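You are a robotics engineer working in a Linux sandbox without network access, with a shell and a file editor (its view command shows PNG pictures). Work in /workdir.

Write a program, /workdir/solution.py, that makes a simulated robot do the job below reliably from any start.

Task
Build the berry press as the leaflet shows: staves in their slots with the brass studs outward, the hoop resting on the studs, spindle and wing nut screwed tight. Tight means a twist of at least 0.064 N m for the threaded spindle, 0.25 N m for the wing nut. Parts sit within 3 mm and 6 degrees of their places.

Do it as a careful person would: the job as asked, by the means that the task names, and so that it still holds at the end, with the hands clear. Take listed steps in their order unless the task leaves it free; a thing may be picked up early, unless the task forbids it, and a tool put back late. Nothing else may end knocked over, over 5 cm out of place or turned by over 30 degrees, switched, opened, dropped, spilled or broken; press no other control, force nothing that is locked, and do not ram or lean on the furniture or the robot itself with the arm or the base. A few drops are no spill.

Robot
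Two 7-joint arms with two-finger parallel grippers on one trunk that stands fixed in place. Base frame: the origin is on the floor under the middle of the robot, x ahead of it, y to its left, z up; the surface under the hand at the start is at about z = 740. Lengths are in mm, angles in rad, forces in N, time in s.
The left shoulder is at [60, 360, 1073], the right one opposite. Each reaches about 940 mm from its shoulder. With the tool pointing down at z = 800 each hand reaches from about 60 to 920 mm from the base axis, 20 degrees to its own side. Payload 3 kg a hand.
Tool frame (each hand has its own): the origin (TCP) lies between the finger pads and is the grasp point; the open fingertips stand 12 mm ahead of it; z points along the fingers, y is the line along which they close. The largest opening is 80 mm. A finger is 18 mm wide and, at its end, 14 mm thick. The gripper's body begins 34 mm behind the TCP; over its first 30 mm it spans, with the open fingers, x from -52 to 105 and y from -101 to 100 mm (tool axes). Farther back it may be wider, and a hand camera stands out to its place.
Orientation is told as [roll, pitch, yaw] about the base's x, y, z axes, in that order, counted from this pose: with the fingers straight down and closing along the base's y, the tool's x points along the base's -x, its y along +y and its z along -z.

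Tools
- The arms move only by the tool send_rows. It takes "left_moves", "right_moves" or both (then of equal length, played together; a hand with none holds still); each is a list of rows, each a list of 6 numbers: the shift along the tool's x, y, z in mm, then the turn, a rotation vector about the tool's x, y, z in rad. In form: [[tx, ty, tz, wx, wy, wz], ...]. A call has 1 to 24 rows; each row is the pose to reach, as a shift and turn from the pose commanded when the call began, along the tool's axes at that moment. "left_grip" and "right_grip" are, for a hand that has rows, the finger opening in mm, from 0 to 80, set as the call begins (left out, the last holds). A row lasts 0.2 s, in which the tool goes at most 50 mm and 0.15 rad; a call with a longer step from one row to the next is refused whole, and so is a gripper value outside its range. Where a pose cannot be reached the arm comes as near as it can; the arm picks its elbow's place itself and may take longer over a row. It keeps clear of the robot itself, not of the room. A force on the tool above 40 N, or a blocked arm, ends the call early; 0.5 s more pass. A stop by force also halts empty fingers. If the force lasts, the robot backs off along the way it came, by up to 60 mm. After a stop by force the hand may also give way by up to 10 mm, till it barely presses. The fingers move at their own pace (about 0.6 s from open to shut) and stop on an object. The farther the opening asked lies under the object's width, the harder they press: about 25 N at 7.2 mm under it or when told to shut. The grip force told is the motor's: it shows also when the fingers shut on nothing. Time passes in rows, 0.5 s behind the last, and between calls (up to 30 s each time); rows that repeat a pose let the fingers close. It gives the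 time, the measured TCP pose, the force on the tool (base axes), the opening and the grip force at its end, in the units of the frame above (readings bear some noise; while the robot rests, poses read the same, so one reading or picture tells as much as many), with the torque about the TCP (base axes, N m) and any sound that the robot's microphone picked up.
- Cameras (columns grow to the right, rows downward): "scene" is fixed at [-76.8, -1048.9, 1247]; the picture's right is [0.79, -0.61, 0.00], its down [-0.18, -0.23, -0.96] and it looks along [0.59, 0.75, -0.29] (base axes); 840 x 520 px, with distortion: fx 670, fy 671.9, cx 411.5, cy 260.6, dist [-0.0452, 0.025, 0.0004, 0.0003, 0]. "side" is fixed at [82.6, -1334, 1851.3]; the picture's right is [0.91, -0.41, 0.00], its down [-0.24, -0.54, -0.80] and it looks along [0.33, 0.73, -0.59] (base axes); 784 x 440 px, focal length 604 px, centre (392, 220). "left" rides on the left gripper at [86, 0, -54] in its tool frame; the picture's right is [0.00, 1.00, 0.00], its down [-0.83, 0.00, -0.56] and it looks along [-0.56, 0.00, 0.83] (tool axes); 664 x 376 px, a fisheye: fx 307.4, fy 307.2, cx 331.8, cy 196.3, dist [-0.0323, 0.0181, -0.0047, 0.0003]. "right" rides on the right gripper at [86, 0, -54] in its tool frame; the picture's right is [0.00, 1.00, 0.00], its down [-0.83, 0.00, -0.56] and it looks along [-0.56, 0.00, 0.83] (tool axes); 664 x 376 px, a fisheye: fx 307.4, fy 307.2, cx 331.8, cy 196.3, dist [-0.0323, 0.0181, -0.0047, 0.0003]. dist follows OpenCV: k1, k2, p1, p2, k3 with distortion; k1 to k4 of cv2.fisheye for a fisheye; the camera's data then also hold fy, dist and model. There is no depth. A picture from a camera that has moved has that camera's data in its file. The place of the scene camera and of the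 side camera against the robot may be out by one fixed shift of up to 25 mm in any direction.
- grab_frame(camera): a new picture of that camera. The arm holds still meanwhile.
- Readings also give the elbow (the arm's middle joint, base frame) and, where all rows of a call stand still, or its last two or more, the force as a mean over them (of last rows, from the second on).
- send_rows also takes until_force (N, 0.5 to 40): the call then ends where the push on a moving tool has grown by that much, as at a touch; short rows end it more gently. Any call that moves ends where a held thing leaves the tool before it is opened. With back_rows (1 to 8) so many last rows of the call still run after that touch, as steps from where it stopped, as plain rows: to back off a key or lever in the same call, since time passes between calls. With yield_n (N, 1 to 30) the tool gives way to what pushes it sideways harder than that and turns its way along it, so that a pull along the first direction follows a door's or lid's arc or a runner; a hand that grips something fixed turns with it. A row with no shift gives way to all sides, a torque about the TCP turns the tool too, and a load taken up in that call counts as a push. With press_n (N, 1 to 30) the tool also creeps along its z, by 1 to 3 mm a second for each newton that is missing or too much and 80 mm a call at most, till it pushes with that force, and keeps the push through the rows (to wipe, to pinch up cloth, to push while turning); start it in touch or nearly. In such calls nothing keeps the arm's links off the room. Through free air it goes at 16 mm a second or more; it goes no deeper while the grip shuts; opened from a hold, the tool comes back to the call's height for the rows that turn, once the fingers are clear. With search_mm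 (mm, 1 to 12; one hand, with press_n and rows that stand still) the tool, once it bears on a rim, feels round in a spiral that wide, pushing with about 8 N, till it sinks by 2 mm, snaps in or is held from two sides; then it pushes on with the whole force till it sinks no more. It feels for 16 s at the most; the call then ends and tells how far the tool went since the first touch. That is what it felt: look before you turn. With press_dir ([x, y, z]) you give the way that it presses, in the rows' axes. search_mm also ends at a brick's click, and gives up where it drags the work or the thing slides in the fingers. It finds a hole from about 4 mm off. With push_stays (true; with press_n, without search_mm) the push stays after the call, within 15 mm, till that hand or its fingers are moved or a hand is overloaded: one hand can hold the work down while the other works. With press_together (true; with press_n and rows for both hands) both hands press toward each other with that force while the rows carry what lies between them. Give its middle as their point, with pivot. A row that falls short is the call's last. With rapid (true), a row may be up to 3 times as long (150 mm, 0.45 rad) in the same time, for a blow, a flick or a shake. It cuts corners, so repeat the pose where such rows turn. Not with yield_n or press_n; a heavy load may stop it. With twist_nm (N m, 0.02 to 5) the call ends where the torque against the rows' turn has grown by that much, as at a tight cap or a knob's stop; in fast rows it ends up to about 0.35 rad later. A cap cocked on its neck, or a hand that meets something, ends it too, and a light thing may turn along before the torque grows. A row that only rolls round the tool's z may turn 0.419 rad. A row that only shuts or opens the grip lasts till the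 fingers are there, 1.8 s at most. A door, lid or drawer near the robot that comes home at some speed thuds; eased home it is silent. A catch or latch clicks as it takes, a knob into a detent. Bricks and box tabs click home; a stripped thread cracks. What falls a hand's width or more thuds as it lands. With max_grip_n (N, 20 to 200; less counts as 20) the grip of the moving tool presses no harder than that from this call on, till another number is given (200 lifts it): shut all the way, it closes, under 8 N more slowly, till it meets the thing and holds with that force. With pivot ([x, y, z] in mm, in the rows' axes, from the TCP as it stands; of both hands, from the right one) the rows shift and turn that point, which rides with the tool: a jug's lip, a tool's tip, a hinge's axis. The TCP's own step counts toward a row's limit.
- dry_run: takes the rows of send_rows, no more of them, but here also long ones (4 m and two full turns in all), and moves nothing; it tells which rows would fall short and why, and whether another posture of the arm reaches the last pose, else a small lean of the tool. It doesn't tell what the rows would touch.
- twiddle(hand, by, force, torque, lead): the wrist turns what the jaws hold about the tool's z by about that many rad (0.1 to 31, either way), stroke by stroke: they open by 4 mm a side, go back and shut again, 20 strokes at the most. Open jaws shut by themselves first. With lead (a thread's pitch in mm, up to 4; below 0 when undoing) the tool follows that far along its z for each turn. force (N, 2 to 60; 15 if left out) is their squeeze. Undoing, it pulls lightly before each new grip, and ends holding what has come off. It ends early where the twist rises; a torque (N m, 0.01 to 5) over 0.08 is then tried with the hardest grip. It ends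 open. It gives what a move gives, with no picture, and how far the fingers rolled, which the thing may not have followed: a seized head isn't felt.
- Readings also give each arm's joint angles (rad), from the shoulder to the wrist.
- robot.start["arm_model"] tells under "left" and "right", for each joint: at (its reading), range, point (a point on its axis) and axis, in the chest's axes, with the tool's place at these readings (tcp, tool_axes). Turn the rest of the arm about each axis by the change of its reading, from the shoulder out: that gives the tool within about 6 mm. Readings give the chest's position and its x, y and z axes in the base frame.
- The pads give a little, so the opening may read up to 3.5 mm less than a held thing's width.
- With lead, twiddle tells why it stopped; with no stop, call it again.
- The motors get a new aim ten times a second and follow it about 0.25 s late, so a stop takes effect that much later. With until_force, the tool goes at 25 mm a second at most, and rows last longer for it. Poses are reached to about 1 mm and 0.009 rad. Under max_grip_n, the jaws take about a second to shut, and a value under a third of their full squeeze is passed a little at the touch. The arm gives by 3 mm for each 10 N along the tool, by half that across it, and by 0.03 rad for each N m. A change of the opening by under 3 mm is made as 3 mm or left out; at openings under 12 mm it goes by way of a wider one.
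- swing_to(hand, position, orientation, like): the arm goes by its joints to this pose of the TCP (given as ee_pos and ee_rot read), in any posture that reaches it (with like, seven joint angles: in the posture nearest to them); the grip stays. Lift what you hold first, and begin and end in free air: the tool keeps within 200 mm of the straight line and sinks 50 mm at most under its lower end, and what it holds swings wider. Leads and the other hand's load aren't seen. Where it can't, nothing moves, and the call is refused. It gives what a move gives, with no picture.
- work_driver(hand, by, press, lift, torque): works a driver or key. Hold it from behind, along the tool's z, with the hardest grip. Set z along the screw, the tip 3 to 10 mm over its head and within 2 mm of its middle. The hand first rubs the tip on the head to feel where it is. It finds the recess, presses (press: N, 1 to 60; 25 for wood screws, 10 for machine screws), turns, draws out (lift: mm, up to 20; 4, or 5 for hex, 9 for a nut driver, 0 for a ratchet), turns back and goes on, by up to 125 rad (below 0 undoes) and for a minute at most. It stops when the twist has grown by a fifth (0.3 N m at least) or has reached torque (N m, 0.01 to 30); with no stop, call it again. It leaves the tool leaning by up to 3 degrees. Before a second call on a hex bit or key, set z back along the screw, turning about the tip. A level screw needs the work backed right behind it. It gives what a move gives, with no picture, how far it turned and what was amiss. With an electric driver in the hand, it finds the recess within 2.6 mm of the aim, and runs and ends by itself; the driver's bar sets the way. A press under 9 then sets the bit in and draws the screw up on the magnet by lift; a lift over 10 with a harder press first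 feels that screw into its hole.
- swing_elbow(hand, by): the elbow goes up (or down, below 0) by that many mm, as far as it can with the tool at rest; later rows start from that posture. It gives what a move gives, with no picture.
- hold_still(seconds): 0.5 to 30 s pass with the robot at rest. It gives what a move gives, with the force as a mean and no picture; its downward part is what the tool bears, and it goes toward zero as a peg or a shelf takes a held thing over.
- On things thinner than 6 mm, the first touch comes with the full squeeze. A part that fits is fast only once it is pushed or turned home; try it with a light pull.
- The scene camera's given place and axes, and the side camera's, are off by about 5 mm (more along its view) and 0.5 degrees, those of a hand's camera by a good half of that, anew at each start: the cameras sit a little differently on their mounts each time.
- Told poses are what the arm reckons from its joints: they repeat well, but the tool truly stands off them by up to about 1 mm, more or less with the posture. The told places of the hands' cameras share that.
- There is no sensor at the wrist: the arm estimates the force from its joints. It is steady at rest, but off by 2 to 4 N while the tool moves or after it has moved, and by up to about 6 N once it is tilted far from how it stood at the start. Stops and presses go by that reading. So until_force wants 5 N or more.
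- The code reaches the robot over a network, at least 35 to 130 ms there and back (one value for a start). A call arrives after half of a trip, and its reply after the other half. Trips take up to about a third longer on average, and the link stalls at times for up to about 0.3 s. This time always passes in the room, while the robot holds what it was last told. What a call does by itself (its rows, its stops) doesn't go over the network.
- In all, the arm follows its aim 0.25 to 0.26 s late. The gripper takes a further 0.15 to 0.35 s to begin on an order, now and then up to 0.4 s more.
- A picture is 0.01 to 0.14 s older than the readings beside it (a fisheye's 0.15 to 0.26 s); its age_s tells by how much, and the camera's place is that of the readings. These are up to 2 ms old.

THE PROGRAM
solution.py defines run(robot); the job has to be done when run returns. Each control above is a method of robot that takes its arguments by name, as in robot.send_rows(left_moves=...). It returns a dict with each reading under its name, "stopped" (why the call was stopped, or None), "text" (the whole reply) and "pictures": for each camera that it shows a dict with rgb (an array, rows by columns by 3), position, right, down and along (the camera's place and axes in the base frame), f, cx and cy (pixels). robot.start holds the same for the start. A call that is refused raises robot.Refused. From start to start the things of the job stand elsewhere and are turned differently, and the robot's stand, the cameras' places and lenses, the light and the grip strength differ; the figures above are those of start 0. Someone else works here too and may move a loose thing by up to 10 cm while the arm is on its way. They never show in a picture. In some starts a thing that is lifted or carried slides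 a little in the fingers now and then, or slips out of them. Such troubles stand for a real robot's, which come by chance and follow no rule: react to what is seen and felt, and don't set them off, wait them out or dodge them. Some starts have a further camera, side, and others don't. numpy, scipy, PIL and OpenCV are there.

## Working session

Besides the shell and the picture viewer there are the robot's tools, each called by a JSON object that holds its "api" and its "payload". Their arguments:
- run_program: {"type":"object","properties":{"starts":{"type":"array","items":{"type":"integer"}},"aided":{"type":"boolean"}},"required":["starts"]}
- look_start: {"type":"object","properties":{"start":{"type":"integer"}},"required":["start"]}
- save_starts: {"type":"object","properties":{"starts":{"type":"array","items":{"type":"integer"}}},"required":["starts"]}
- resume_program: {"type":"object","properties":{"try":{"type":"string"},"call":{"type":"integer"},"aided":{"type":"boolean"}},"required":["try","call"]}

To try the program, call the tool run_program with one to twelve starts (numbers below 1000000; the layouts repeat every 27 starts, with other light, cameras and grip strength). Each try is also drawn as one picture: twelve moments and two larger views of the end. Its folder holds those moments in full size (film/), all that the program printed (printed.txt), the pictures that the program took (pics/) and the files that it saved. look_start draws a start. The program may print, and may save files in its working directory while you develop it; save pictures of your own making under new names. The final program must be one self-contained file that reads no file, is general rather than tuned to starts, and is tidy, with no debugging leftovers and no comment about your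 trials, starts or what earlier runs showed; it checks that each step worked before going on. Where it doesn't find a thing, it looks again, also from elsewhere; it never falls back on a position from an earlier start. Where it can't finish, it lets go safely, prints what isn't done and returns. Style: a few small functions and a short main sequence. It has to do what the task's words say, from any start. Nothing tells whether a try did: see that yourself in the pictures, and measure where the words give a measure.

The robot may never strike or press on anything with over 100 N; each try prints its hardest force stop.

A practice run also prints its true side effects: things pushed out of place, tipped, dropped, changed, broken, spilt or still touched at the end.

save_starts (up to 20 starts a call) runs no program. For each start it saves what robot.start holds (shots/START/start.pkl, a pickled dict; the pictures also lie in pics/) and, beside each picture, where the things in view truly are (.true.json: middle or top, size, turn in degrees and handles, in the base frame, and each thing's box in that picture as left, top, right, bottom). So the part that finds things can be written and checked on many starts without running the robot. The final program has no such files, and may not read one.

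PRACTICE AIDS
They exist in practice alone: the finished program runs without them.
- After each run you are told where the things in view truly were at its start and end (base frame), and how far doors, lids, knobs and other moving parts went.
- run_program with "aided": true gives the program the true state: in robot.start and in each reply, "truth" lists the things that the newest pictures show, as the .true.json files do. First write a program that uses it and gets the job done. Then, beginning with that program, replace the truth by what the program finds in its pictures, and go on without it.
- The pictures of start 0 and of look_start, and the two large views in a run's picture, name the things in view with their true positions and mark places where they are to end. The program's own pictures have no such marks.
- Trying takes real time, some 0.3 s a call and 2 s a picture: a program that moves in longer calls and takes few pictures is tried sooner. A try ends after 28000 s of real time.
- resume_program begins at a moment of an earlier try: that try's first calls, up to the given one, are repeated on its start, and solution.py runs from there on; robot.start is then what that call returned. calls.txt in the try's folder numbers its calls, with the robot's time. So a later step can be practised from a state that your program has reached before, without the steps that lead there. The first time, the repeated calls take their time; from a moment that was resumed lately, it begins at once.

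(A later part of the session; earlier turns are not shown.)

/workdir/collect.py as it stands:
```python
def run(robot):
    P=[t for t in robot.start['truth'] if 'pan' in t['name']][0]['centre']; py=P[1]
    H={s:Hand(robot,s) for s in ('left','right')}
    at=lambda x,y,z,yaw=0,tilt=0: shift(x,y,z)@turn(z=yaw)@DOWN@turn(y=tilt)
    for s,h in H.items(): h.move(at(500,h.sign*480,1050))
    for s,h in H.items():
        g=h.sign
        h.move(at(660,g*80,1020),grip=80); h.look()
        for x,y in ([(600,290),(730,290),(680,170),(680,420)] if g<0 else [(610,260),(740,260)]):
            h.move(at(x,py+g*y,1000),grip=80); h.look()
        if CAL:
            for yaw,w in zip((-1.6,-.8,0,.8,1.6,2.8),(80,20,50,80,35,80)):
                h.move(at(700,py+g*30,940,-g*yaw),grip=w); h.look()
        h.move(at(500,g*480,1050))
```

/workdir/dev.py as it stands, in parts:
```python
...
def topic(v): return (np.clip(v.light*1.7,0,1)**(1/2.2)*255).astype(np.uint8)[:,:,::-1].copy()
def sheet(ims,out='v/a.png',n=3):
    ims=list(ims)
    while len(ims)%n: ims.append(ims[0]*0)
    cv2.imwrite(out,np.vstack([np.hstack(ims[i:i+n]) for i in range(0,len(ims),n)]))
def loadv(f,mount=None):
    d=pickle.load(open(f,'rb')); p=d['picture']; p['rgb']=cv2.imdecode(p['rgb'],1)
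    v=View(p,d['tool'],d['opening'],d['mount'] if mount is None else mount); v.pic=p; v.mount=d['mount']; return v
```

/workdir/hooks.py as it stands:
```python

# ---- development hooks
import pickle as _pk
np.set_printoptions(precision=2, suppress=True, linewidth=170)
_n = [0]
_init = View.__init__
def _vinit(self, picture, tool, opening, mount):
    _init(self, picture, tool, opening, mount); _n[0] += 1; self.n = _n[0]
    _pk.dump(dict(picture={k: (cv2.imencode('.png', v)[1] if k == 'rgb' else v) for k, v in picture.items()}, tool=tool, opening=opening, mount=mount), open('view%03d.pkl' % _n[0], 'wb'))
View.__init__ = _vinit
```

{"api": "run_program", "payload": {"starts": [55,57,60,61,70,73], "aided": true}}

```text
start 55: the program crashed; ended at 9 s after 5 calls; force stops 0; side effects: none; picture: runs/014_start55/film.png
truly, at the start (base frame, mm): berry press pan middle [822.0, 50.0, 767.0], turned 77.0 degrees; oak stave middle [607.0, 420.0, 800.0], turned -91.0 degrees; oak stave middle [607.0, 368.0, 800.0], turned -91.0 degrees; oak stave middle [606.0, 316.0, 800.0], turned -91.0 degrees; oak stave middle [605.0, 264.0, 800.0], turned -91.0 degrees; oak stave middle [605.0, 212.0, 800.0], turned -91.0 degrees; oak stave middle [667.0, 419.0, 800.0], turned -91.0 degrees; oak stave middle [667.0, 367.0, 800.0], turned -91.0 degrees; oak stave middle [666.0, 315.0, 800.0], turned -91.0 degrees; oak stave middle [665.0, 263.0, 800.0], turned -91.0 degrees; oak stave middle [665.0, 211.0, 800.0], turned -91.0 degrees; steel hoop middle [792.0, 314.0, 758.0], turned -91.0 degrees; strainer disc middle [822.0, -131.0, 761.0], turned -91.0 degrees; return spring middle [622.0, -240.0, 778.0], turned -104.0 degrees; pressure plate middle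 [702.0, -132.0, 765.0], turned -91.0 degrees; dark spacer middle [821.0, -234.0, 758.0], turned -91.0 degrees
truly, at the end (base frame, mm): berry press pan middle [822.0, 50.0, 767.0], turned 77.0 degrees; oak stave middle [607.0, 420.0, 800.0], turned -91.0 degrees; oak stave middle [607.0, 368.0, 800.0], turned -91.0 degrees; oak stave middle [606.0, 316.0, 800.0], turned -91.0 degrees; oak stave middle [605.0, 264.0, 800.0], turned -91.0 degrees; oak stave middle [605.0, 212.0, 800.0], turned -91.0 degrees; oak stave middle [667.0, 419.0, 800.0], turned -91.0 degrees; oak stave middle [667.0, 367.0, 800.0], turned -91.0 degrees; oak stave middle [666.0, 315.0, 800.0], turned -91.0 degrees; oak stave middle [665.0, 263.0, 800.0], turned -91.0 degrees; oak stave middle [665.0, 211.0, 800.0], turned -91.0 degrees; steel hoop middle [792.0, 314.0, 758.0], turned -91.0 degrees; strainer disc middle [822.0, -131.0, 761.0], turned -91.0 degrees; return spring middle [622.0, -240.0, 778.0], turned -104.0 degrees; pressure plate middle [702.0, -132.0, 765.0], turned -91.0 degrees; dark spacer middle [821.0, -234.0, 758.0], turned -91.0 degrees
Traceback (most recent call last):
  File "solution.py", line 300, in run
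    h.move(at(660,g*80,1020),grip=80); h.look()
                                       ~~~~~~^^
  File "solution.py", line 281, in look
    picture = self.read(self.robot.grab_frame(camera=self.side))["pictures"][self.side]
              ~~~~~~~~~^^^^^^^^^^^^^^^^^^^^^^^^^^^^^^^^^^^^^^^^^
  File "solution.py", line 240, in read
    axes = Rotation.from_euler("xyz", reply[self.side + "_ee_rot"])
                                      ~~~~~^^^^^^^^^^^^^^^^^^^^^^^
KeyError: 'left_ee_rot'

start 57: the program crashed; ended at 8 s after 5 calls; force stops 0; side effects: none; picture: runs/014_start57/film.png
truly, at the start (base frame, mm): berry press pan middle [840.0, 7.0, 767.0], turned -94.0 degrees; oak stave middle [638.0, 377.0, 800.0], turned -91.0 degrees; oak stave middle [637.0, 325.0, 800.0], turned -91.0 degrees; oak stave middle [636.0, 273.0, 800.0], turned -91.0 degrees; oak stave middle [635.0, 221.0, 800.0], turned -91.0 degrees; oak stave middle [633.0, 169.0, 800.0], turned -91.0 degrees; oak stave middle [698.0, 376.0, 800.0], turned -91.0 degrees; oak stave middle [697.0, 324.0, 800.0], turned -91.0 degrees; oak stave middle [696.0, 272.0, 800.0], turned -91.0 degrees; oak stave middle [695.0, 220.0, 800.0], turned -91.0 degrees; oak stave middle [693.0, 168.0, 800.0], turned -91.0 degrees; steel hoop middle [822.0, 269.0, 758.0], turned -91.0 degrees; strainer disc middle [846.0, -177.0, 761.0], turned -91.0 degrees; return spring middle [757.0, -377.0, 778.0], turned -160.0 degrees; pressure plate middle [726.0, -176.0, 765.0], turned -91.0 degrees; dark spacer middle [844.0, -280.0, 758.0], turned -91.0 degrees
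truly, at the end (base frame, mm): berry press pan middle [840.0, 7.0, 767.0], turned -94.0 degrees; oak stave middle [638.0, 377.0, 800.0], turned -91.0 degrees; oak stave middle [637.0, 325.0, 800.0], turned -91.0 degrees; oak stave middle [636.0, 273.0, 800.0], turned -91.0 degrees; oak stave middle [635.0, 221.0, 800.0], turned -91.0 degrees; oak stave middle [633.0, 169.0, 800.0], turned -91.0 degrees; oak stave middle [698.0, 376.0, 800.0], turned -91.0 degrees; oak stave middle [697.0, 324.0, 800.0], turned -91.0 degrees; oak stave middle [696.0, 272.0, 800.0], turned -91.0 degrees; oak stave middle [695.0, 220.0, 800.0], turned -91.0 degrees; oak stave middle [693.0, 168.0, 800.0], turned -91.0 degrees; steel hoop middle [822.0, 269.0, 758.0], turned -91.0 degrees; strainer disc middle [846.0, -177.0, 761.0], turned -91.0 degrees; return spring middle [757.0, -377.0, 778.0], turned -160.0 degrees; pressure plate middle [726.0, -176.0, 765.0], turned -91.0 degrees; dark spacer middle [844.0, -280.0, 758.0], turned -91.0 degrees
Traceback (most recent call last):
  File "solution.py", line 300, in run
    h.move(at(660,g*80,1020),grip=80); h.look()
                                       ~~~~~~^^
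  File "solution.py", line 281, in look
    picture = self.read(self.robot.grab_frame(camera=self.side))["pictures"][self.side]
              ~~~~~~~~~^^^^^^^^^^^^^^^^^^^^^^^^^^^^^^^^^^^^^^^^^
  File "solution.py", line 240, in read
    axes = Rotation.from_euler("xyz", reply[self.side + "_ee_rot"])
                                      ~~~~~^^^^^^^^^^^^^^^^^^^^^^^
KeyError: 'left_ee_rot'

start 60: the program crashed; ended at 8 s after 5 calls; force stops 0; side effects: none; picture: runs/014_start60/film.png
truly, at the start (base frame, mm): berry press pan middle [841.0, 0.0, 767.0], turned -88.0 degrees; oak stave middle [639.0, 364.0, 800.0], turned -92.0 degrees; oak stave middle [637.0, 312.0, 800.0], turned -92.0 degrees; oak stave middle [636.0, 260.0, 800.0], turned -92.0 degrees; oak stave middle [634.0, 208.0, 800.0], turned -92.0 degrees; oak stave middle [633.0, 156.0, 800.0], turned -92.0 degrees; oak stave middle [699.0, 362.0, 800.0], turned -92.0 degrees; oak stave middle [697.0, 310.0, 800.0], turned -92.0 degrees; oak stave middle [696.0, 258.0, 800.0], turned -92.0 degrees; oak stave middle [694.0, 206.0, 800.0], turned -92.0 degrees; oak stave middle [693.0, 154.0, 800.0], turned -92.0 degrees; steel hoop middle [822.0, 254.0, 758.0], turned -92.0 degrees; strainer disc middle [844.0, -191.0, 761.0], turned -92.0 degrees; return spring middle [559.0, -368.0, 751.0], turned 86.0 degrees; pressure plate middle [724.0, -190.0, 765.0], turned -92.0 degrees; dark spacer middle [841.0, -294.0, 758.0], turned -92.0 degrees
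truly, at the end (base frame, mm): berry press pan middle [841.0, 0.0, 767.0], turned -88.0 degrees; oak stave middle [639.0, 364.0, 800.0], turned -92.0 degrees; oak stave middle [637.0, 312.0, 800.0], turned -92.0 degrees; oak stave middle [636.0, 260.0, 800.0], turned -92.0 degrees; oak stave middle [634.0, 208.0, 800.0], turned -92.0 degrees; oak stave middle [633.0, 156.0, 800.0], turned -92.0 degrees; oak stave middle [699.0, 362.0, 800.0], turned -92.0 degrees; oak stave middle [697.0, 310.0, 800.0], turned -92.0 degrees; oak stave middle [696.0, 258.0, 800.0], turned -92.0 degrees; oak stave middle [694.0, 206.0, 800.0], turned -92.0 degrees; oak stave middle [693.0, 154.0, 800.0], turned -92.0 degrees; steel hoop middle [822.0, 254.0, 758.0], turned -92.0 degrees; strainer disc middle [844.0, -191.0, 761.0], turned -92.0 degrees; return spring middle [559.0, -368.0, 751.0], turned 86.0 degrees; pressure plate middle [724.0, -190.0, 765.0], turned -92.0 degrees; dark spacer middle [841.0, -294.0, 758.0], turned -92.0 degrees
Traceback (most recent call last):
  File "solution.py", line 300, in run
    h.move(at(660,g*80,1020),grip=80); h.look()
                                       ~~~~~~^^
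  File "solution.py", line 281, in look
    picture = self.read(self.robot.grab_frame(camera=self.side))["pictures"][self.side]
              ~~~~~~~~~^^^^^^^^^^^^^^^^^^^^^^^^^^^^^^^^^^^^^^^^^
  File "solution.py", line 240, in read
    axes = Rotation.from_euler("xyz", reply[self.side + "_ee_rot"])
                                      ~~~~~^^^^^^^^^^^^^^^^^^^^^^^
KeyError: 'left_ee_rot'

start 61: the program crashed; ended at 8 s after 5 calls; force stops 0; side effects: none; picture: runs/014_start61/film.png
truly, at the start (base frame, mm): berry press pan middle [833.0, -36.0, 767.0], turned -92.0 degrees; oak stave middle [629.0, 321.0, 800.0], turned -90.0 degrees; oak stave middle [629.0, 269.0, 800.0], turned -90.0 degrees; oak stave middle [629.0, 217.0, 800.0], turned -90.0 degrees; oak stave middle [628.0, 165.0, 800.0], turned -90.0 degrees; oak stave middle [628.0, 113.0, 800.0], turned -90.0 degrees; oak stave middle [689.0, 320.0, 800.0], turned -90.0 degrees; oak stave middle [689.0, 268.0, 800.0], turned -90.0 degrees; oak stave middle [689.0, 216.0, 800.0], turned -90.0 degrees; oak stave middle [688.0, 164.0, 800.0], turned -90.0 degrees; oak stave middle [688.0, 112.0, 800.0], turned -90.0 degrees; steel hoop middle [815.0, 215.0, 758.0], turned -90.0 degrees; strainer disc middle [919.0, -242.0, 758.0], turned 92.0 degrees; return spring middle [674.0, -492.0, 751.0], turned -177.0 degrees; pressure plate middle [689.0, -202.0, 765.0], turned 84.0 degrees; dark spacer middle [838.0, -474.0, 753.0], turned -117.0 degrees
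truly, at the end (base frame, mm): berry press pan middle [833.0, -36.0, 767.0], turned -92.0 degrees; oak stave middle [629.0, 321.0, 800.0], turned -90.0 degrees; oak stave middle [629.0, 269.0, 800.0], turned -90.0 degrees; oak stave middle [629.0, 217.0, 800.0], turned -90.0 degrees; oak stave middle [628.0, 165.0, 800.0], turned -90.0 degrees; oak stave middle [628.0, 113.0, 800.0], turned -90.0 degrees; oak stave middle [689.0, 320.0, 800.0], turned -90.0 degrees; oak stave middle [689.0, 268.0, 800.0], turned -90.0 degrees; oak stave middle [689.0, 216.0, 800.0], turned -90.0 degrees; oak stave middle [688.0, 164.0, 800.0], turned -90.0 degrees; oak stave middle [688.0, 112.0, 800.0], turned -90.0 degrees; steel hoop middle [815.0, 215.0, 758.0], turned -90.0 degrees; strainer disc middle [919.0, -242.0, 758.0], turned 92.0 degrees; return spring middle [674.0, -492.0, 751.0], turned -177.0 degrees; pressure plate middle [689.0, -202.0, 765.0], turned 84.0 degrees; dark spacer middle [838.0, -474.0, 753.0], turned -117.0 degrees
Traceback (most recent call last):
  File "solution.py", line 300, in run
    h.move(at(660,g*80,1020),grip=80); h.look()
                                       ~~~~~~^^
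  File "solution.py", line 281, in look
    picture = self.read(self.robot.grab_frame(camera=self.side))["pictures"][self.side]
              ~~~~~~~~~^^^^^^^^^^^^^^^^^^^^^^^^^^^^^^^^^^^^^^^^^
  File "solution.py", line 240, in read
    axes = Rotation.from_euler("xyz", reply[self.side + "_ee_rot"])
                                      ~~~~~^^^^^^^^^^^^^^^^^^^^^^^
KeyError: 'left_ee_rot'

start 70: the program crashed; ended at 10 s after 5 calls; force stops 0; side effects: none; picture: runs/014_start70/film.png
truly, at the start (base frame, mm): berry press pan middle [798.0, -4.0, 767.0], turned -97.0 degrees; oak stave middle [614.0, 369.0, 800.0], turned -90.0 degrees; oak stave middle [614.0, 317.0, 800.0], turned -90.0 degrees; oak stave middle [614.0, 265.0, 800.0], turned -90.0 degrees; oak stave middle [614.0, 213.0, 800.0], turned -90.0 degrees; oak stave middle [614.0, 161.0, 800.0], turned -90.0 degrees; oak stave middle [674.0, 369.0, 800.0], turned -90.0 degrees; oak stave middle [674.0, 317.0, 800.0], turned -90.0 degrees; oak stave middle [674.0, 265.0, 800.0], turned -90.0 degrees; oak stave middle [674.0, 213.0, 800.0], turned -90.0 degrees; oak stave middle [674.0, 161.0, 800.0], turned -90.0 degrees; steel hoop middle [800.0, 265.0, 758.0], turned -90.0 degrees; strainer disc middle [835.0, -180.0, 761.0], turned -90.0 degrees; return spring middle [938.0, -301.0, 751.0], turned -90.0 degrees; pressure plate middle [715.0, -182.0, 765.0], turned -90.0 degrees; dark spacer middle [835.0, -283.0, 758.0], turned -90.0 degrees
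truly, at the end (base frame, mm): berry press pan middle [798.0, -4.0, 767.0], turned -97.0 degrees; oak stave middle [614.0, 369.0, 800.0], turned -90.0 degrees; oak stave middle [614.0, 317.0, 800.0], turned -90.0 degrees; oak stave middle [614.0, 265.0, 800.0], turned -90.0 degrees; oak stave middle [614.0, 213.0, 800.0], turned -90.0 degrees; oak stave middle [614.0, 161.0, 800.0], turned -90.0 degrees; oak stave middle [674.0, 369.0, 800.0], turned -90.0 degrees; oak stave middle [674.0, 317.0, 800.0], turned -90.0 degrees; oak stave middle [674.0, 265.0, 800.0], turned -90.0 degrees; oak stave middle [674.0, 213.0, 800.0], turned -90.0 degrees; oak stave middle [674.0, 161.0, 800.0], turned -90.0 degrees; steel hoop middle [800.0, 265.0, 758.0], turned -90.0 degrees; strainer disc middle [835.0, -180.0, 761.0], turned -90.0 degrees; return spring middle [938.0, -301.0, 751.0], turned -90.0 degrees; pressure plate middle [715.0, -182.0, 765.0], turned -90.0 degrees; dark spacer middle [835.0, -283.0, 758.0], turned -90.0 degrees
Traceback (most recent call last):
  File "solution.py", line 300, in run
    h.move(at(660,g*80,1020),grip=80); h.look()
                                       ~~~~~~^^
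  File "solution.py", line 281, in look
    picture = self.read(self.robot.grab_frame(camera=self.side))["pictures"][self.side]
              ~~~~~~~~~^^^^^^^^^^^^^^^^^^^^^^^^^^^^^^^^^^^^^^^^^
  File "solution.py", line 240, in read
    axes = Rotation.from_euler("xyz", reply[self.side + "_ee_rot"])
                                      ~~~~~^^^^^^^^^^^^^^^^^^^^^^^
KeyError: 'left_ee_rot'

start 73: the program crashed; ended at 7 s after 5 calls; force stops 0; side effects: none; picture: runs/014_start73/film.png
truly, at the start (base frame, mm): berry press pan middle [790.0, 34.0, 767.0], turned -90.0 degrees; oak stave middle [605.0, 404.0, 800.0], turned -89.0 degrees; oak stave middle [606.0, 352.0, 800.0], turned -89.0 degrees; oak stave middle [606.0, 300.0, 800.0], turned -89.0 degrees; oak stave middle [607.0, 248.0, 800.0], turned -89.0 degrees; oak stave middle [608.0, 196.0, 800.0], turned -89.0 degrees; oak stave middle [665.0, 405.0, 800.0], turned -89.0 degrees; oak stave middle [666.0, 353.0, 800.0], turned -89.0 degrees; oak stave middle [666.0, 301.0, 800.0], turned -89.0 degrees; oak stave middle [667.0, 249.0, 800.0], turned -89.0 degrees; oak stave middle [668.0, 197.0, 800.0], turned -89.0 degrees; steel hoop middle [792.0, 304.0, 758.0], turned -89.0 degrees; strainer disc middle [917.0, -140.0, 757.0], turned -92.0 degrees; return spring middle [762.0, -108.0, 778.0], turned 93.0 degrees; pressure plate middle [581.0, -96.0, 764.0], turned 33.0 degrees; dark spacer middle [837.0, -244.0, 758.0], turned -89.0 degrees
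truly, at the end (base frame, mm): berry press pan middle [790.0, 34.0, 767.0], turned -90.0 degrees; oak stave middle [605.0, 404.0, 800.0], turned -89.0 degrees; oak stave middle [606.0, 352.0, 800.0], turned -89.0 degrees; oak stave middle [606.0, 300.0, 800.0], turned -89.0 degrees; oak stave middle [607.0, 248.0, 800.0], turned -89.0 degrees; oak stave middle [608.0, 196.0, 800.0], turned -89.0 degrees; oak stave middle [665.0, 405.0, 800.0], turned -89.0 degrees; oak stave middle [666.0, 353.0, 800.0], turned -89.0 degrees; oak stave middle [666.0, 301.0, 800.0], turned -89.0 degrees; oak stave middle [667.0, 249.0, 800.0], turned -89.0 degrees; oak stave middle [668.0, 197.0, 800.0], turned -89.0 degrees; steel hoop middle [792.0, 304.0, 758.0], turned -89.0 degrees; strainer disc middle [917.0, -140.0, 757.0], turned -92.0 degrees; return spring middle [762.0, -108.0, 778.0], turned 93.0 degrees; pressure plate middle [581.0, -96.0, 764.0], turned 33.0 degrees; dark spacer middle [837.0, -244.0, 758.0], turned -89.0 degrees
Traceback (most recent call last):
  File "solution.py", line 300, in run
    h.move(at(660,g*80,1020),grip=80); h.look()
                                       ~~~~~~^^
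  File "solution.py", line 281, in look
    picture = self.read(self.robot.grab_frame(camera=self.side))["pictures"][self.side]
              ~~~~~~~~~^^^^^^^^^^^^^^^^^^^^^^^^^^^^^^^^^^^^^^^^^
  File "solution.py", line 240, in read
    axes = Rotation.from_euler("xyz", reply[self.side + "_ee_rot"])
                                      ~~~~~^^^^^^^^^^^^^^^^^^^^^^^
KeyError: 'left_ee_rot'
```

```bash
cd /workdir; sed -i 's/picture = self.read(self.robot.grab_frame(camera=self.side))\["pictures"\]/picture = self.robot.grab_frame(camera=self.side)["pictures"]/' src/d_hand.py
(cat src/a_geometry.py src/c_vision.py src/d_hand.py hooks.py collect.py; echo CAL=True) > solution.py
```

```text
(no output)
```

{"api": "run_program", "payload": {"starts": [55], "aided": true}}

```text
start 55: the program ran to its end; ended at 87 s after 64 calls; force stops 0; side effects: none; picture: runs/015_start55/film.png
truly, at the start (base frame, mm): berry press pan middle [822.0, 50.0, 767.0], turned 77.0 degrees; oak stave middle [607.0, 420.0, 800.0], turned -91.0 degrees; oak stave middle [607.0, 368.0, 800.0], turned -91.0 degrees; oak stave middle [606.0, 316.0, 800.0], turned -91.0 degrees; oak stave middle [605.0, 264.0, 800.0], turned -91.0 degrees; oak stave middle [605.0, 212.0, 800.0], turned -91.0 degrees; oak stave middle [667.0, 419.0, 800.0], turned -91.0 degrees; oak stave middle [667.0, 367.0, 800.0], turned -91.0 degrees; oak stave middle [666.0, 315.0, 800.0], turned -91.0 degrees; oak stave middle [665.0, 263.0, 800.0], turned -91.0 degrees; oak stave middle [665.0, 211.0, 800.0], turned -91.0 degrees; steel hoop middle [792.0, 314.0, 758.0], turned -91.0 degrees; strainer disc middle [822.0, -131.0, 761.0], turned -91.0 degrees; return spring middle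 [622.0, -240.0, 778.0], turned -104.0 degrees; pressure plate middle [702.0, -132.0, 765.0], turned -91.0 degrees; dark spacer middle [821.0, -234.0, 758.0], turned -91.0 degrees
truly, at the end (base frame, mm): berry press pan middle [822.0, 50.0, 767.0], turned 77.0 degrees; oak stave middle [607.0, 420.0, 800.0], turned -91.0 degrees; oak stave middle [607.0, 368.0, 800.0], turned -91.0 degrees; oak stave middle [606.0, 316.0, 800.0], turned -91.0 degrees; oak stave middle [605.0, 264.0, 800.0], turned -91.0 degrees; oak stave middle [605.0, 212.0, 800.0], turned -91.0 degrees; oak stave middle [667.0, 419.0, 800.0], turned -91.0 degrees; oak stave middle [667.0, 367.0, 800.0], turned -91.0 degrees; oak stave middle [666.0, 315.0, 800.0], turned -91.0 degrees; oak stave middle [665.0, 263.0, 800.0], turned -91.0 degrees; oak stave middle [665.0, 211.0, 800.0], turned -91.0 degrees; steel hoop middle [792.0, 314.0, 758.0], turned -91.0 degrees; strainer disc middle [822.0, -131.0, 761.0], turned -91.0 degrees; return spring middle [622.0, -240.0, 778.0], turned -104.0 degrees; pressure plate middle [702.0, -132.0, 765.0], turned -91.0 degrees; dark spacer middle [821.0, -234.0, 758.0], turned -91.0 degrees
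```

{"api": "run_program", "payload": {"starts": [57,60,61,70,73], "aided": true}}

```text
start 57: the program ran to its end; ended at 84 s after 64 calls; force stops 0; side effects: none; picture: runs/016_start57/film.png
truly, at the start (base frame, mm): berry press pan middle [840.0, 7.0, 767.0], turned -94.0 degrees; oak stave middle [638.0, 377.0, 800.0], turned -91.0 degrees; oak stave middle [637.0, 325.0, 800.0], turned -91.0 degrees; oak stave middle [636.0, 273.0, 800.0], turned -91.0 degrees; oak stave middle [635.0, 221.0, 800.0], turned -91.0 degrees; oak stave middle [633.0, 169.0, 800.0], turned -91.0 degrees; oak stave middle [698.0, 376.0, 800.0], turned -91.0 degrees; oak stave middle [697.0, 324.0, 800.0], turned -91.0 degrees; oak stave middle [696.0, 272.0, 800.0], turned -91.0 degrees; oak stave middle [695.0, 220.0, 800.0], turned -91.0 degrees; oak stave middle [693.0, 168.0, 800.0], turned -91.0 degrees; steel hoop middle [822.0, 269.0, 758.0], turned -91.0 degrees; strainer disc middle [846.0, -177.0, 761.0], turned -91.0 degrees; return spring middle [757.0, -377.0, 778.0], turned -160.0 degrees; pressure plate middle [726.0, -176.0, 765.0], turned -91.0 degrees; dark spacer middle [844.0, -280.0, 758.0], turned -91.0 degrees
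truly, at the end (base frame, mm): berry press pan middle [840.0, 7.0, 767.0], turned -94.0 degrees; oak stave middle [638.0, 377.0, 800.0], turned -91.0 degrees; oak stave middle [637.0, 325.0, 800.0], turned -91.0 degrees; oak stave middle [636.0, 273.0, 800.0], turned -91.0 degrees; oak stave middle [635.0, 221.0, 800.0], turned -91.0 degrees; oak stave middle [633.0, 169.0, 800.0], turned -91.0 degrees; oak stave middle [698.0, 376.0, 800.0], turned -91.0 degrees; oak stave middle [697.0, 324.0, 800.0], turned -91.0 degrees; oak stave middle [696.0, 272.0, 800.0], turned -91.0 degrees; oak stave middle [695.0, 220.0, 800.0], turned -91.0 degrees; oak stave middle [693.0, 168.0, 800.0], turned -91.0 degrees; steel hoop middle [822.0, 269.0, 758.0], turned -91.0 degrees; strainer disc middle [846.0, -177.0, 761.0], turned -91.0 degrees; return spring middle [757.0, -377.0, 778.0], turned -160.0 degrees; pressure plate middle [726.0, -176.0, 765.0], turned -91.0 degrees; dark spacer middle [844.0, -280.0, 758.0], turned -91.0 degrees

start 60: the program ran to its end; ended at 81 s after 64 calls; force stops 0; side effects: none; picture: runs/016_start60/film.png
truly, at the start (base frame, mm): berry press pan middle [841.0, 0.0, 767.0], turned -88.0 degrees; oak stave middle [639.0, 364.0, 800.0], turned -92.0 degrees; oak stave middle [637.0, 312.0, 800.0], turned -92.0 degrees; oak stave middle [636.0, 260.0, 800.0], turned -92.0 degrees; oak stave middle [634.0, 208.0, 800.0], turned -92.0 degrees; oak stave middle [633.0, 156.0, 800.0], turned -92.0 degrees; oak stave middle [699.0, 362.0, 800.0], turned -92.0 degrees; oak stave middle [697.0, 310.0, 800.0], turned -92.0 degrees; oak stave middle [696.0, 258.0, 800.0], turned -92.0 degrees; oak stave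 middle [694.0, 206.0, 800.0], turned -92.0 degrees; oak stave middle [693.0, 154.0, 800.0], turned -92.0 degrees; steel hoop middle [822.0, 254.0, 758.0], turned -92.0 degrees; strainer disc middle [844.0, -191.0, 761.0], turned -92.0 degrees; return spring middle [559.0, -368.0, 751.0], turned 86.0 degrees; pressure plate middle [724.0, -190.0, 765.0], turned -92.0 degrees; dark spacer middle [841.0, -294.0, 758.0], turned -92.0 degrees
truly, at the end (base frame, mm): berry press pan middle [841.0, 0.0, 767.0], turned -88.0 degrees; oak stave middle [639.0, 364.0, 800.0], turned -92.0 degrees; oak stave middle [637.0, 312.0, 800.0], turned -92.0 degrees; oak stave middle [636.0, 260.0, 800.0], turned -92.0 degrees; oak stave middle [634.0, 208.0, 800.0], turned -92.0 degrees; oak stave middle [633.0, 156.0, 800.0], turned -92.0 degrees; oak stave middle [699.0, 362.0, 800.0], turned -92.0 degrees; oak stave middle [697.0, 310.0, 800.0], turned -92.0 degrees; oak stave middle [696.0, 258.0, 800.0], turned -92.0 degrees; oak stave middle [694.0, 206.0, 800.0], turned -92.0 degrees; oak stave middle [693.0, 154.0, 800.0], turned -92.0 degrees; steel hoop middle [822.0, 254.0, 758.0], turned -92.0 degrees; strainer disc middle [844.0, -191.0, 761.0], turned -92.0 degrees; return spring middle [559.0, -368.0, 751.0], turned 86.0 degrees; pressure plate middle [724.0, -190.0, 765.0], turned -92.0 degrees; dark spacer middle [841.0, -294.0, 758.0], turned -92.0 degrees

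start 61: the program ran to its end; ended at 81 s after 64 calls; force stops 0; side effects: none; picture: runs/016_start61/film.png
truly, at the start (base frame, mm): berry press pan middle [833.0, -36.0, 767.0], turned -92.0 degrees; oak stave middle [629.0, 321.0, 800.0], turned -90.0 degrees; oak stave middle [629.0, 269.0, 800.0], turned -90.0 degrees; oak stave middle [629.0, 217.0, 800.0], turned -90.0 degrees; oak stave middle [628.0, 165.0, 800.0], turned -90.0 degrees; oak stave middle [628.0, 113.0, 800.0], turned -90.0 degrees; oak stave middle [689.0, 320.0, 800.0], turned -90.0 degrees; oak stave middle [689.0, 268.0, 800.0], turned -90.0 degrees; oak stave middle [689.0, 216.0, 800.0], turned -90.0 degrees; oak stave middle [688.0, 164.0, 800.0], turned -90.0 degrees; oak stave middle [688.0, 112.0, 800.0], turned -90.0 degrees; steel hoop middle [815.0, 215.0, 758.0], turned -90.0 degrees; strainer disc middle [919.0, -242.0, 758.0], turned 92.0 degrees; return spring middle [674.0, -492.0, 751.0], turned -177.0 degrees; pressure plate middle [689.0, -202.0, 765.0], turned 84.0 degrees; dark spacer middle [838.0, -474.0, 753.0], turned -117.0 degrees
truly, at the end (base frame, mm): berry press pan middle [833.0, -36.0, 767.0], turned -92.0 degrees; oak stave middle [629.0, 321.0, 800.0], turned -90.0 degrees; oak stave middle [629.0, 269.0, 800.0], turned -90.0 degrees; oak stave middle [629.0, 217.0, 800.0], turned -90.0 degrees; oak stave middle [628.0, 165.0, 800.0], turned -90.0 degrees; oak stave middle [628.0, 113.0, 800.0], turned -90.0 degrees; oak stave middle [689.0, 320.0, 800.0], turned -90.0 degrees; oak stave middle [689.0, 268.0, 800.0], turned -90.0 degrees; oak stave middle [689.0, 216.0, 800.0], turned -90.0 degrees; oak stave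 middle [688.0, 164.0, 800.0], turned -90.0 degrees; oak stave middle [688.0, 112.0, 800.0], turned -90.0 degrees; steel hoop middle [815.0, 215.0, 758.0], turned -90.0 degrees; strainer disc middle [919.0, -242.0, 758.0], turned 92.0 degrees; return spring middle [674.0, -492.0, 751.0], turned -177.0 degrees; pressure plate middle [689.0, -202.0, 765.0], turned 84.0 degrees; dark spacer middle [838.0, -474.0, 753.0], turned -117.0 degrees

start 70: the program ran to its end; ended at 80 s after 64 calls; force stops 0; side effects: none; picture: runs/016_start70/film.png
truly, at the start (base frame, mm): berry press pan middle [798.0, -4.0, 767.0], turned -97.0 degrees; oak stave middle [614.0, 369.0, 800.0], turned -90.0 degrees; oak stave middle [614.0, 317.0, 800.0], turned -90.0 degrees; oak stave middle [614.0, 265.0, 800.0], turned -90.0 degrees; oak stave middle [614.0, 213.0, 800.0], turned -90.0 degrees; oak stave middle [614.0, 161.0, 800.0], turned -90.0 degrees; oak stave middle [674.0, 369.0, 800.0], turned -90.0 degrees; oak stave middle [674.0, 317.0, 800.0], turned -90.0 degrees; oak stave middle [674.0, 265.0, 800.0], turned -90.0 degrees; oak stave middle [674.0, 213.0, 800.0], turned -90.0 degrees; oak stave middle [674.0, 161.0, 800.0], turned -90.0 degrees; steel hoop middle [800.0, 265.0, 758.0], turned -90.0 degrees; strainer disc middle [835.0, -180.0, 761.0], turned -90.0 degrees; return spring middle [938.0, -301.0, 751.0], turned -90.0 degrees; pressure plate middle [715.0, -182.0, 765.0], turned -90.0 degrees; dark spacer middle [835.0, -283.0, 758.0], turned -90.0 degrees
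truly, at the end (base frame, mm): berry press pan middle [798.0, -4.0, 767.0], turned -97.0 degrees; oak stave middle [614.0, 369.0, 800.0], turned -90.0 degrees; oak stave middle [614.0, 317.0, 800.0], turned -90.0 degrees; oak stave middle [614.0, 265.0, 800.0], turned -90.0 degrees; oak stave middle [614.0, 213.0, 800.0], turned -90.0 degrees; oak stave middle [614.0, 161.0, 800.0], turned -90.0 degrees; oak stave middle [674.0, 369.0, 800.0], turned -90.0 degrees; oak stave middle [674.0, 317.0, 800.0], turned -90.0 degrees; oak stave middle [674.0, 265.0, 800.0], turned -90.0 degrees; oak stave middle [674.0, 213.0, 800.0], turned -90.0 degrees; oak stave middle [674.0, 161.0, 800.0], turned -90.0 degrees; steel hoop middle [800.0, 265.0, 758.0], turned -90.0 degrees; strainer disc middle [835.0, -180.0, 761.0], turned -90.0 degrees; return spring middle [938.0, -301.0, 751.0], turned -90.0 degrees; pressure plate middle [715.0, -182.0, 765.0], turned -90.0 degrees; dark spacer middle [835.0, -283.0, 758.0], turned -90.0 degrees

start 73: the program ran to its end; ended at 79 s after 64 calls; force stops 0; side effects: none; picture: runs/016_start73/film.png
truly, at the start (base frame, mm): berry press pan middle [790.0, 34.0, 767.0], turned -90.0 degrees; oak stave middle [605.0, 404.0, 800.0], turned -89.0 degrees; oak stave middle [606.0, 352.0, 800.0], turned -89.0 degrees; oak stave middle [606.0, 300.0, 800.0], turned -89.0 degrees; oak stave middle [607.0, 248.0, 800.0], turned -89.0 degrees; oak stave middle [608.0, 196.0, 800.0], turned -89.0 degrees; oak stave middle [665.0, 405.0, 800.0], turned -89.0 degrees; oak stave middle [666.0, 353.0, 800.0], turned -89.0 degrees; oak stave middle [666.0, 301.0, 800.0], turned -89.0 degrees; oak stave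 middle [667.0, 249.0, 800.0], turned -89.0 degrees; oak stave middle [668.0, 197.0, 800.0], turned -89.0 degrees; steel hoop middle [792.0, 304.0, 758.0], turned -89.0 degrees; strainer disc middle [917.0, -140.0, 757.0], turned -92.0 degrees; return spring middle [762.0, -108.0, 778.0], turned 93.0 degrees; pressure plate middle [581.0, -96.0, 764.0], turned 33.0 degrees; dark spacer middle [837.0, -244.0, 758.0], turned -89.0 degrees
truly, at the end (base frame, mm): berry press pan middle [790.0, 34.0, 767.0], turned -90.0 degrees; oak stave middle [605.0, 404.0, 800.0], turned -89.0 degrees; oak stave middle [606.0, 352.0, 800.0], turned -89.0 degrees; oak stave middle [606.0, 300.0, 800.0], turned -89.0 degrees; oak stave middle [607.0, 248.0, 800.0], turned -89.0 degrees; oak stave middle [608.0, 196.0, 800.0], turned -89.0 degrees; oak stave middle [665.0, 405.0, 800.0], turned -89.0 degrees; oak stave middle [666.0, 353.0, 800.0], turned -89.0 degrees; oak stave middle [666.0, 301.0, 800.0], turned -89.0 degrees; oak stave middle [667.0, 249.0, 800.0], turned -89.0 degrees; oak stave middle [668.0, 197.0, 800.0], turned -89.0 degrees; steel hoop middle [792.0, 304.0, 758.0], turned -89.0 degrees; strainer disc middle [917.0, -140.0, 757.0], turned -92.0 degrees; return spring middle [762.0, -108.0, 778.0], turned 93.0 degrees; pressure plate middle [581.0, -96.0, 764.0], turned 33.0 degrees; dark spacer middle [837.0, -244.0, 758.0], turned -89.0 degrees
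```

```bash
cd /workdir
python3 - <<'E'
from dev import *
ims=[cv2.resize(topic(loadv('runs/016_start73/view%03d.pkl'%i))[::-1,::-1],(415,235),interpolation=cv2.INTER_AREA) for i in range(1,21)]
sheet(ims,n=4)
E
```

```text
(no output)
```

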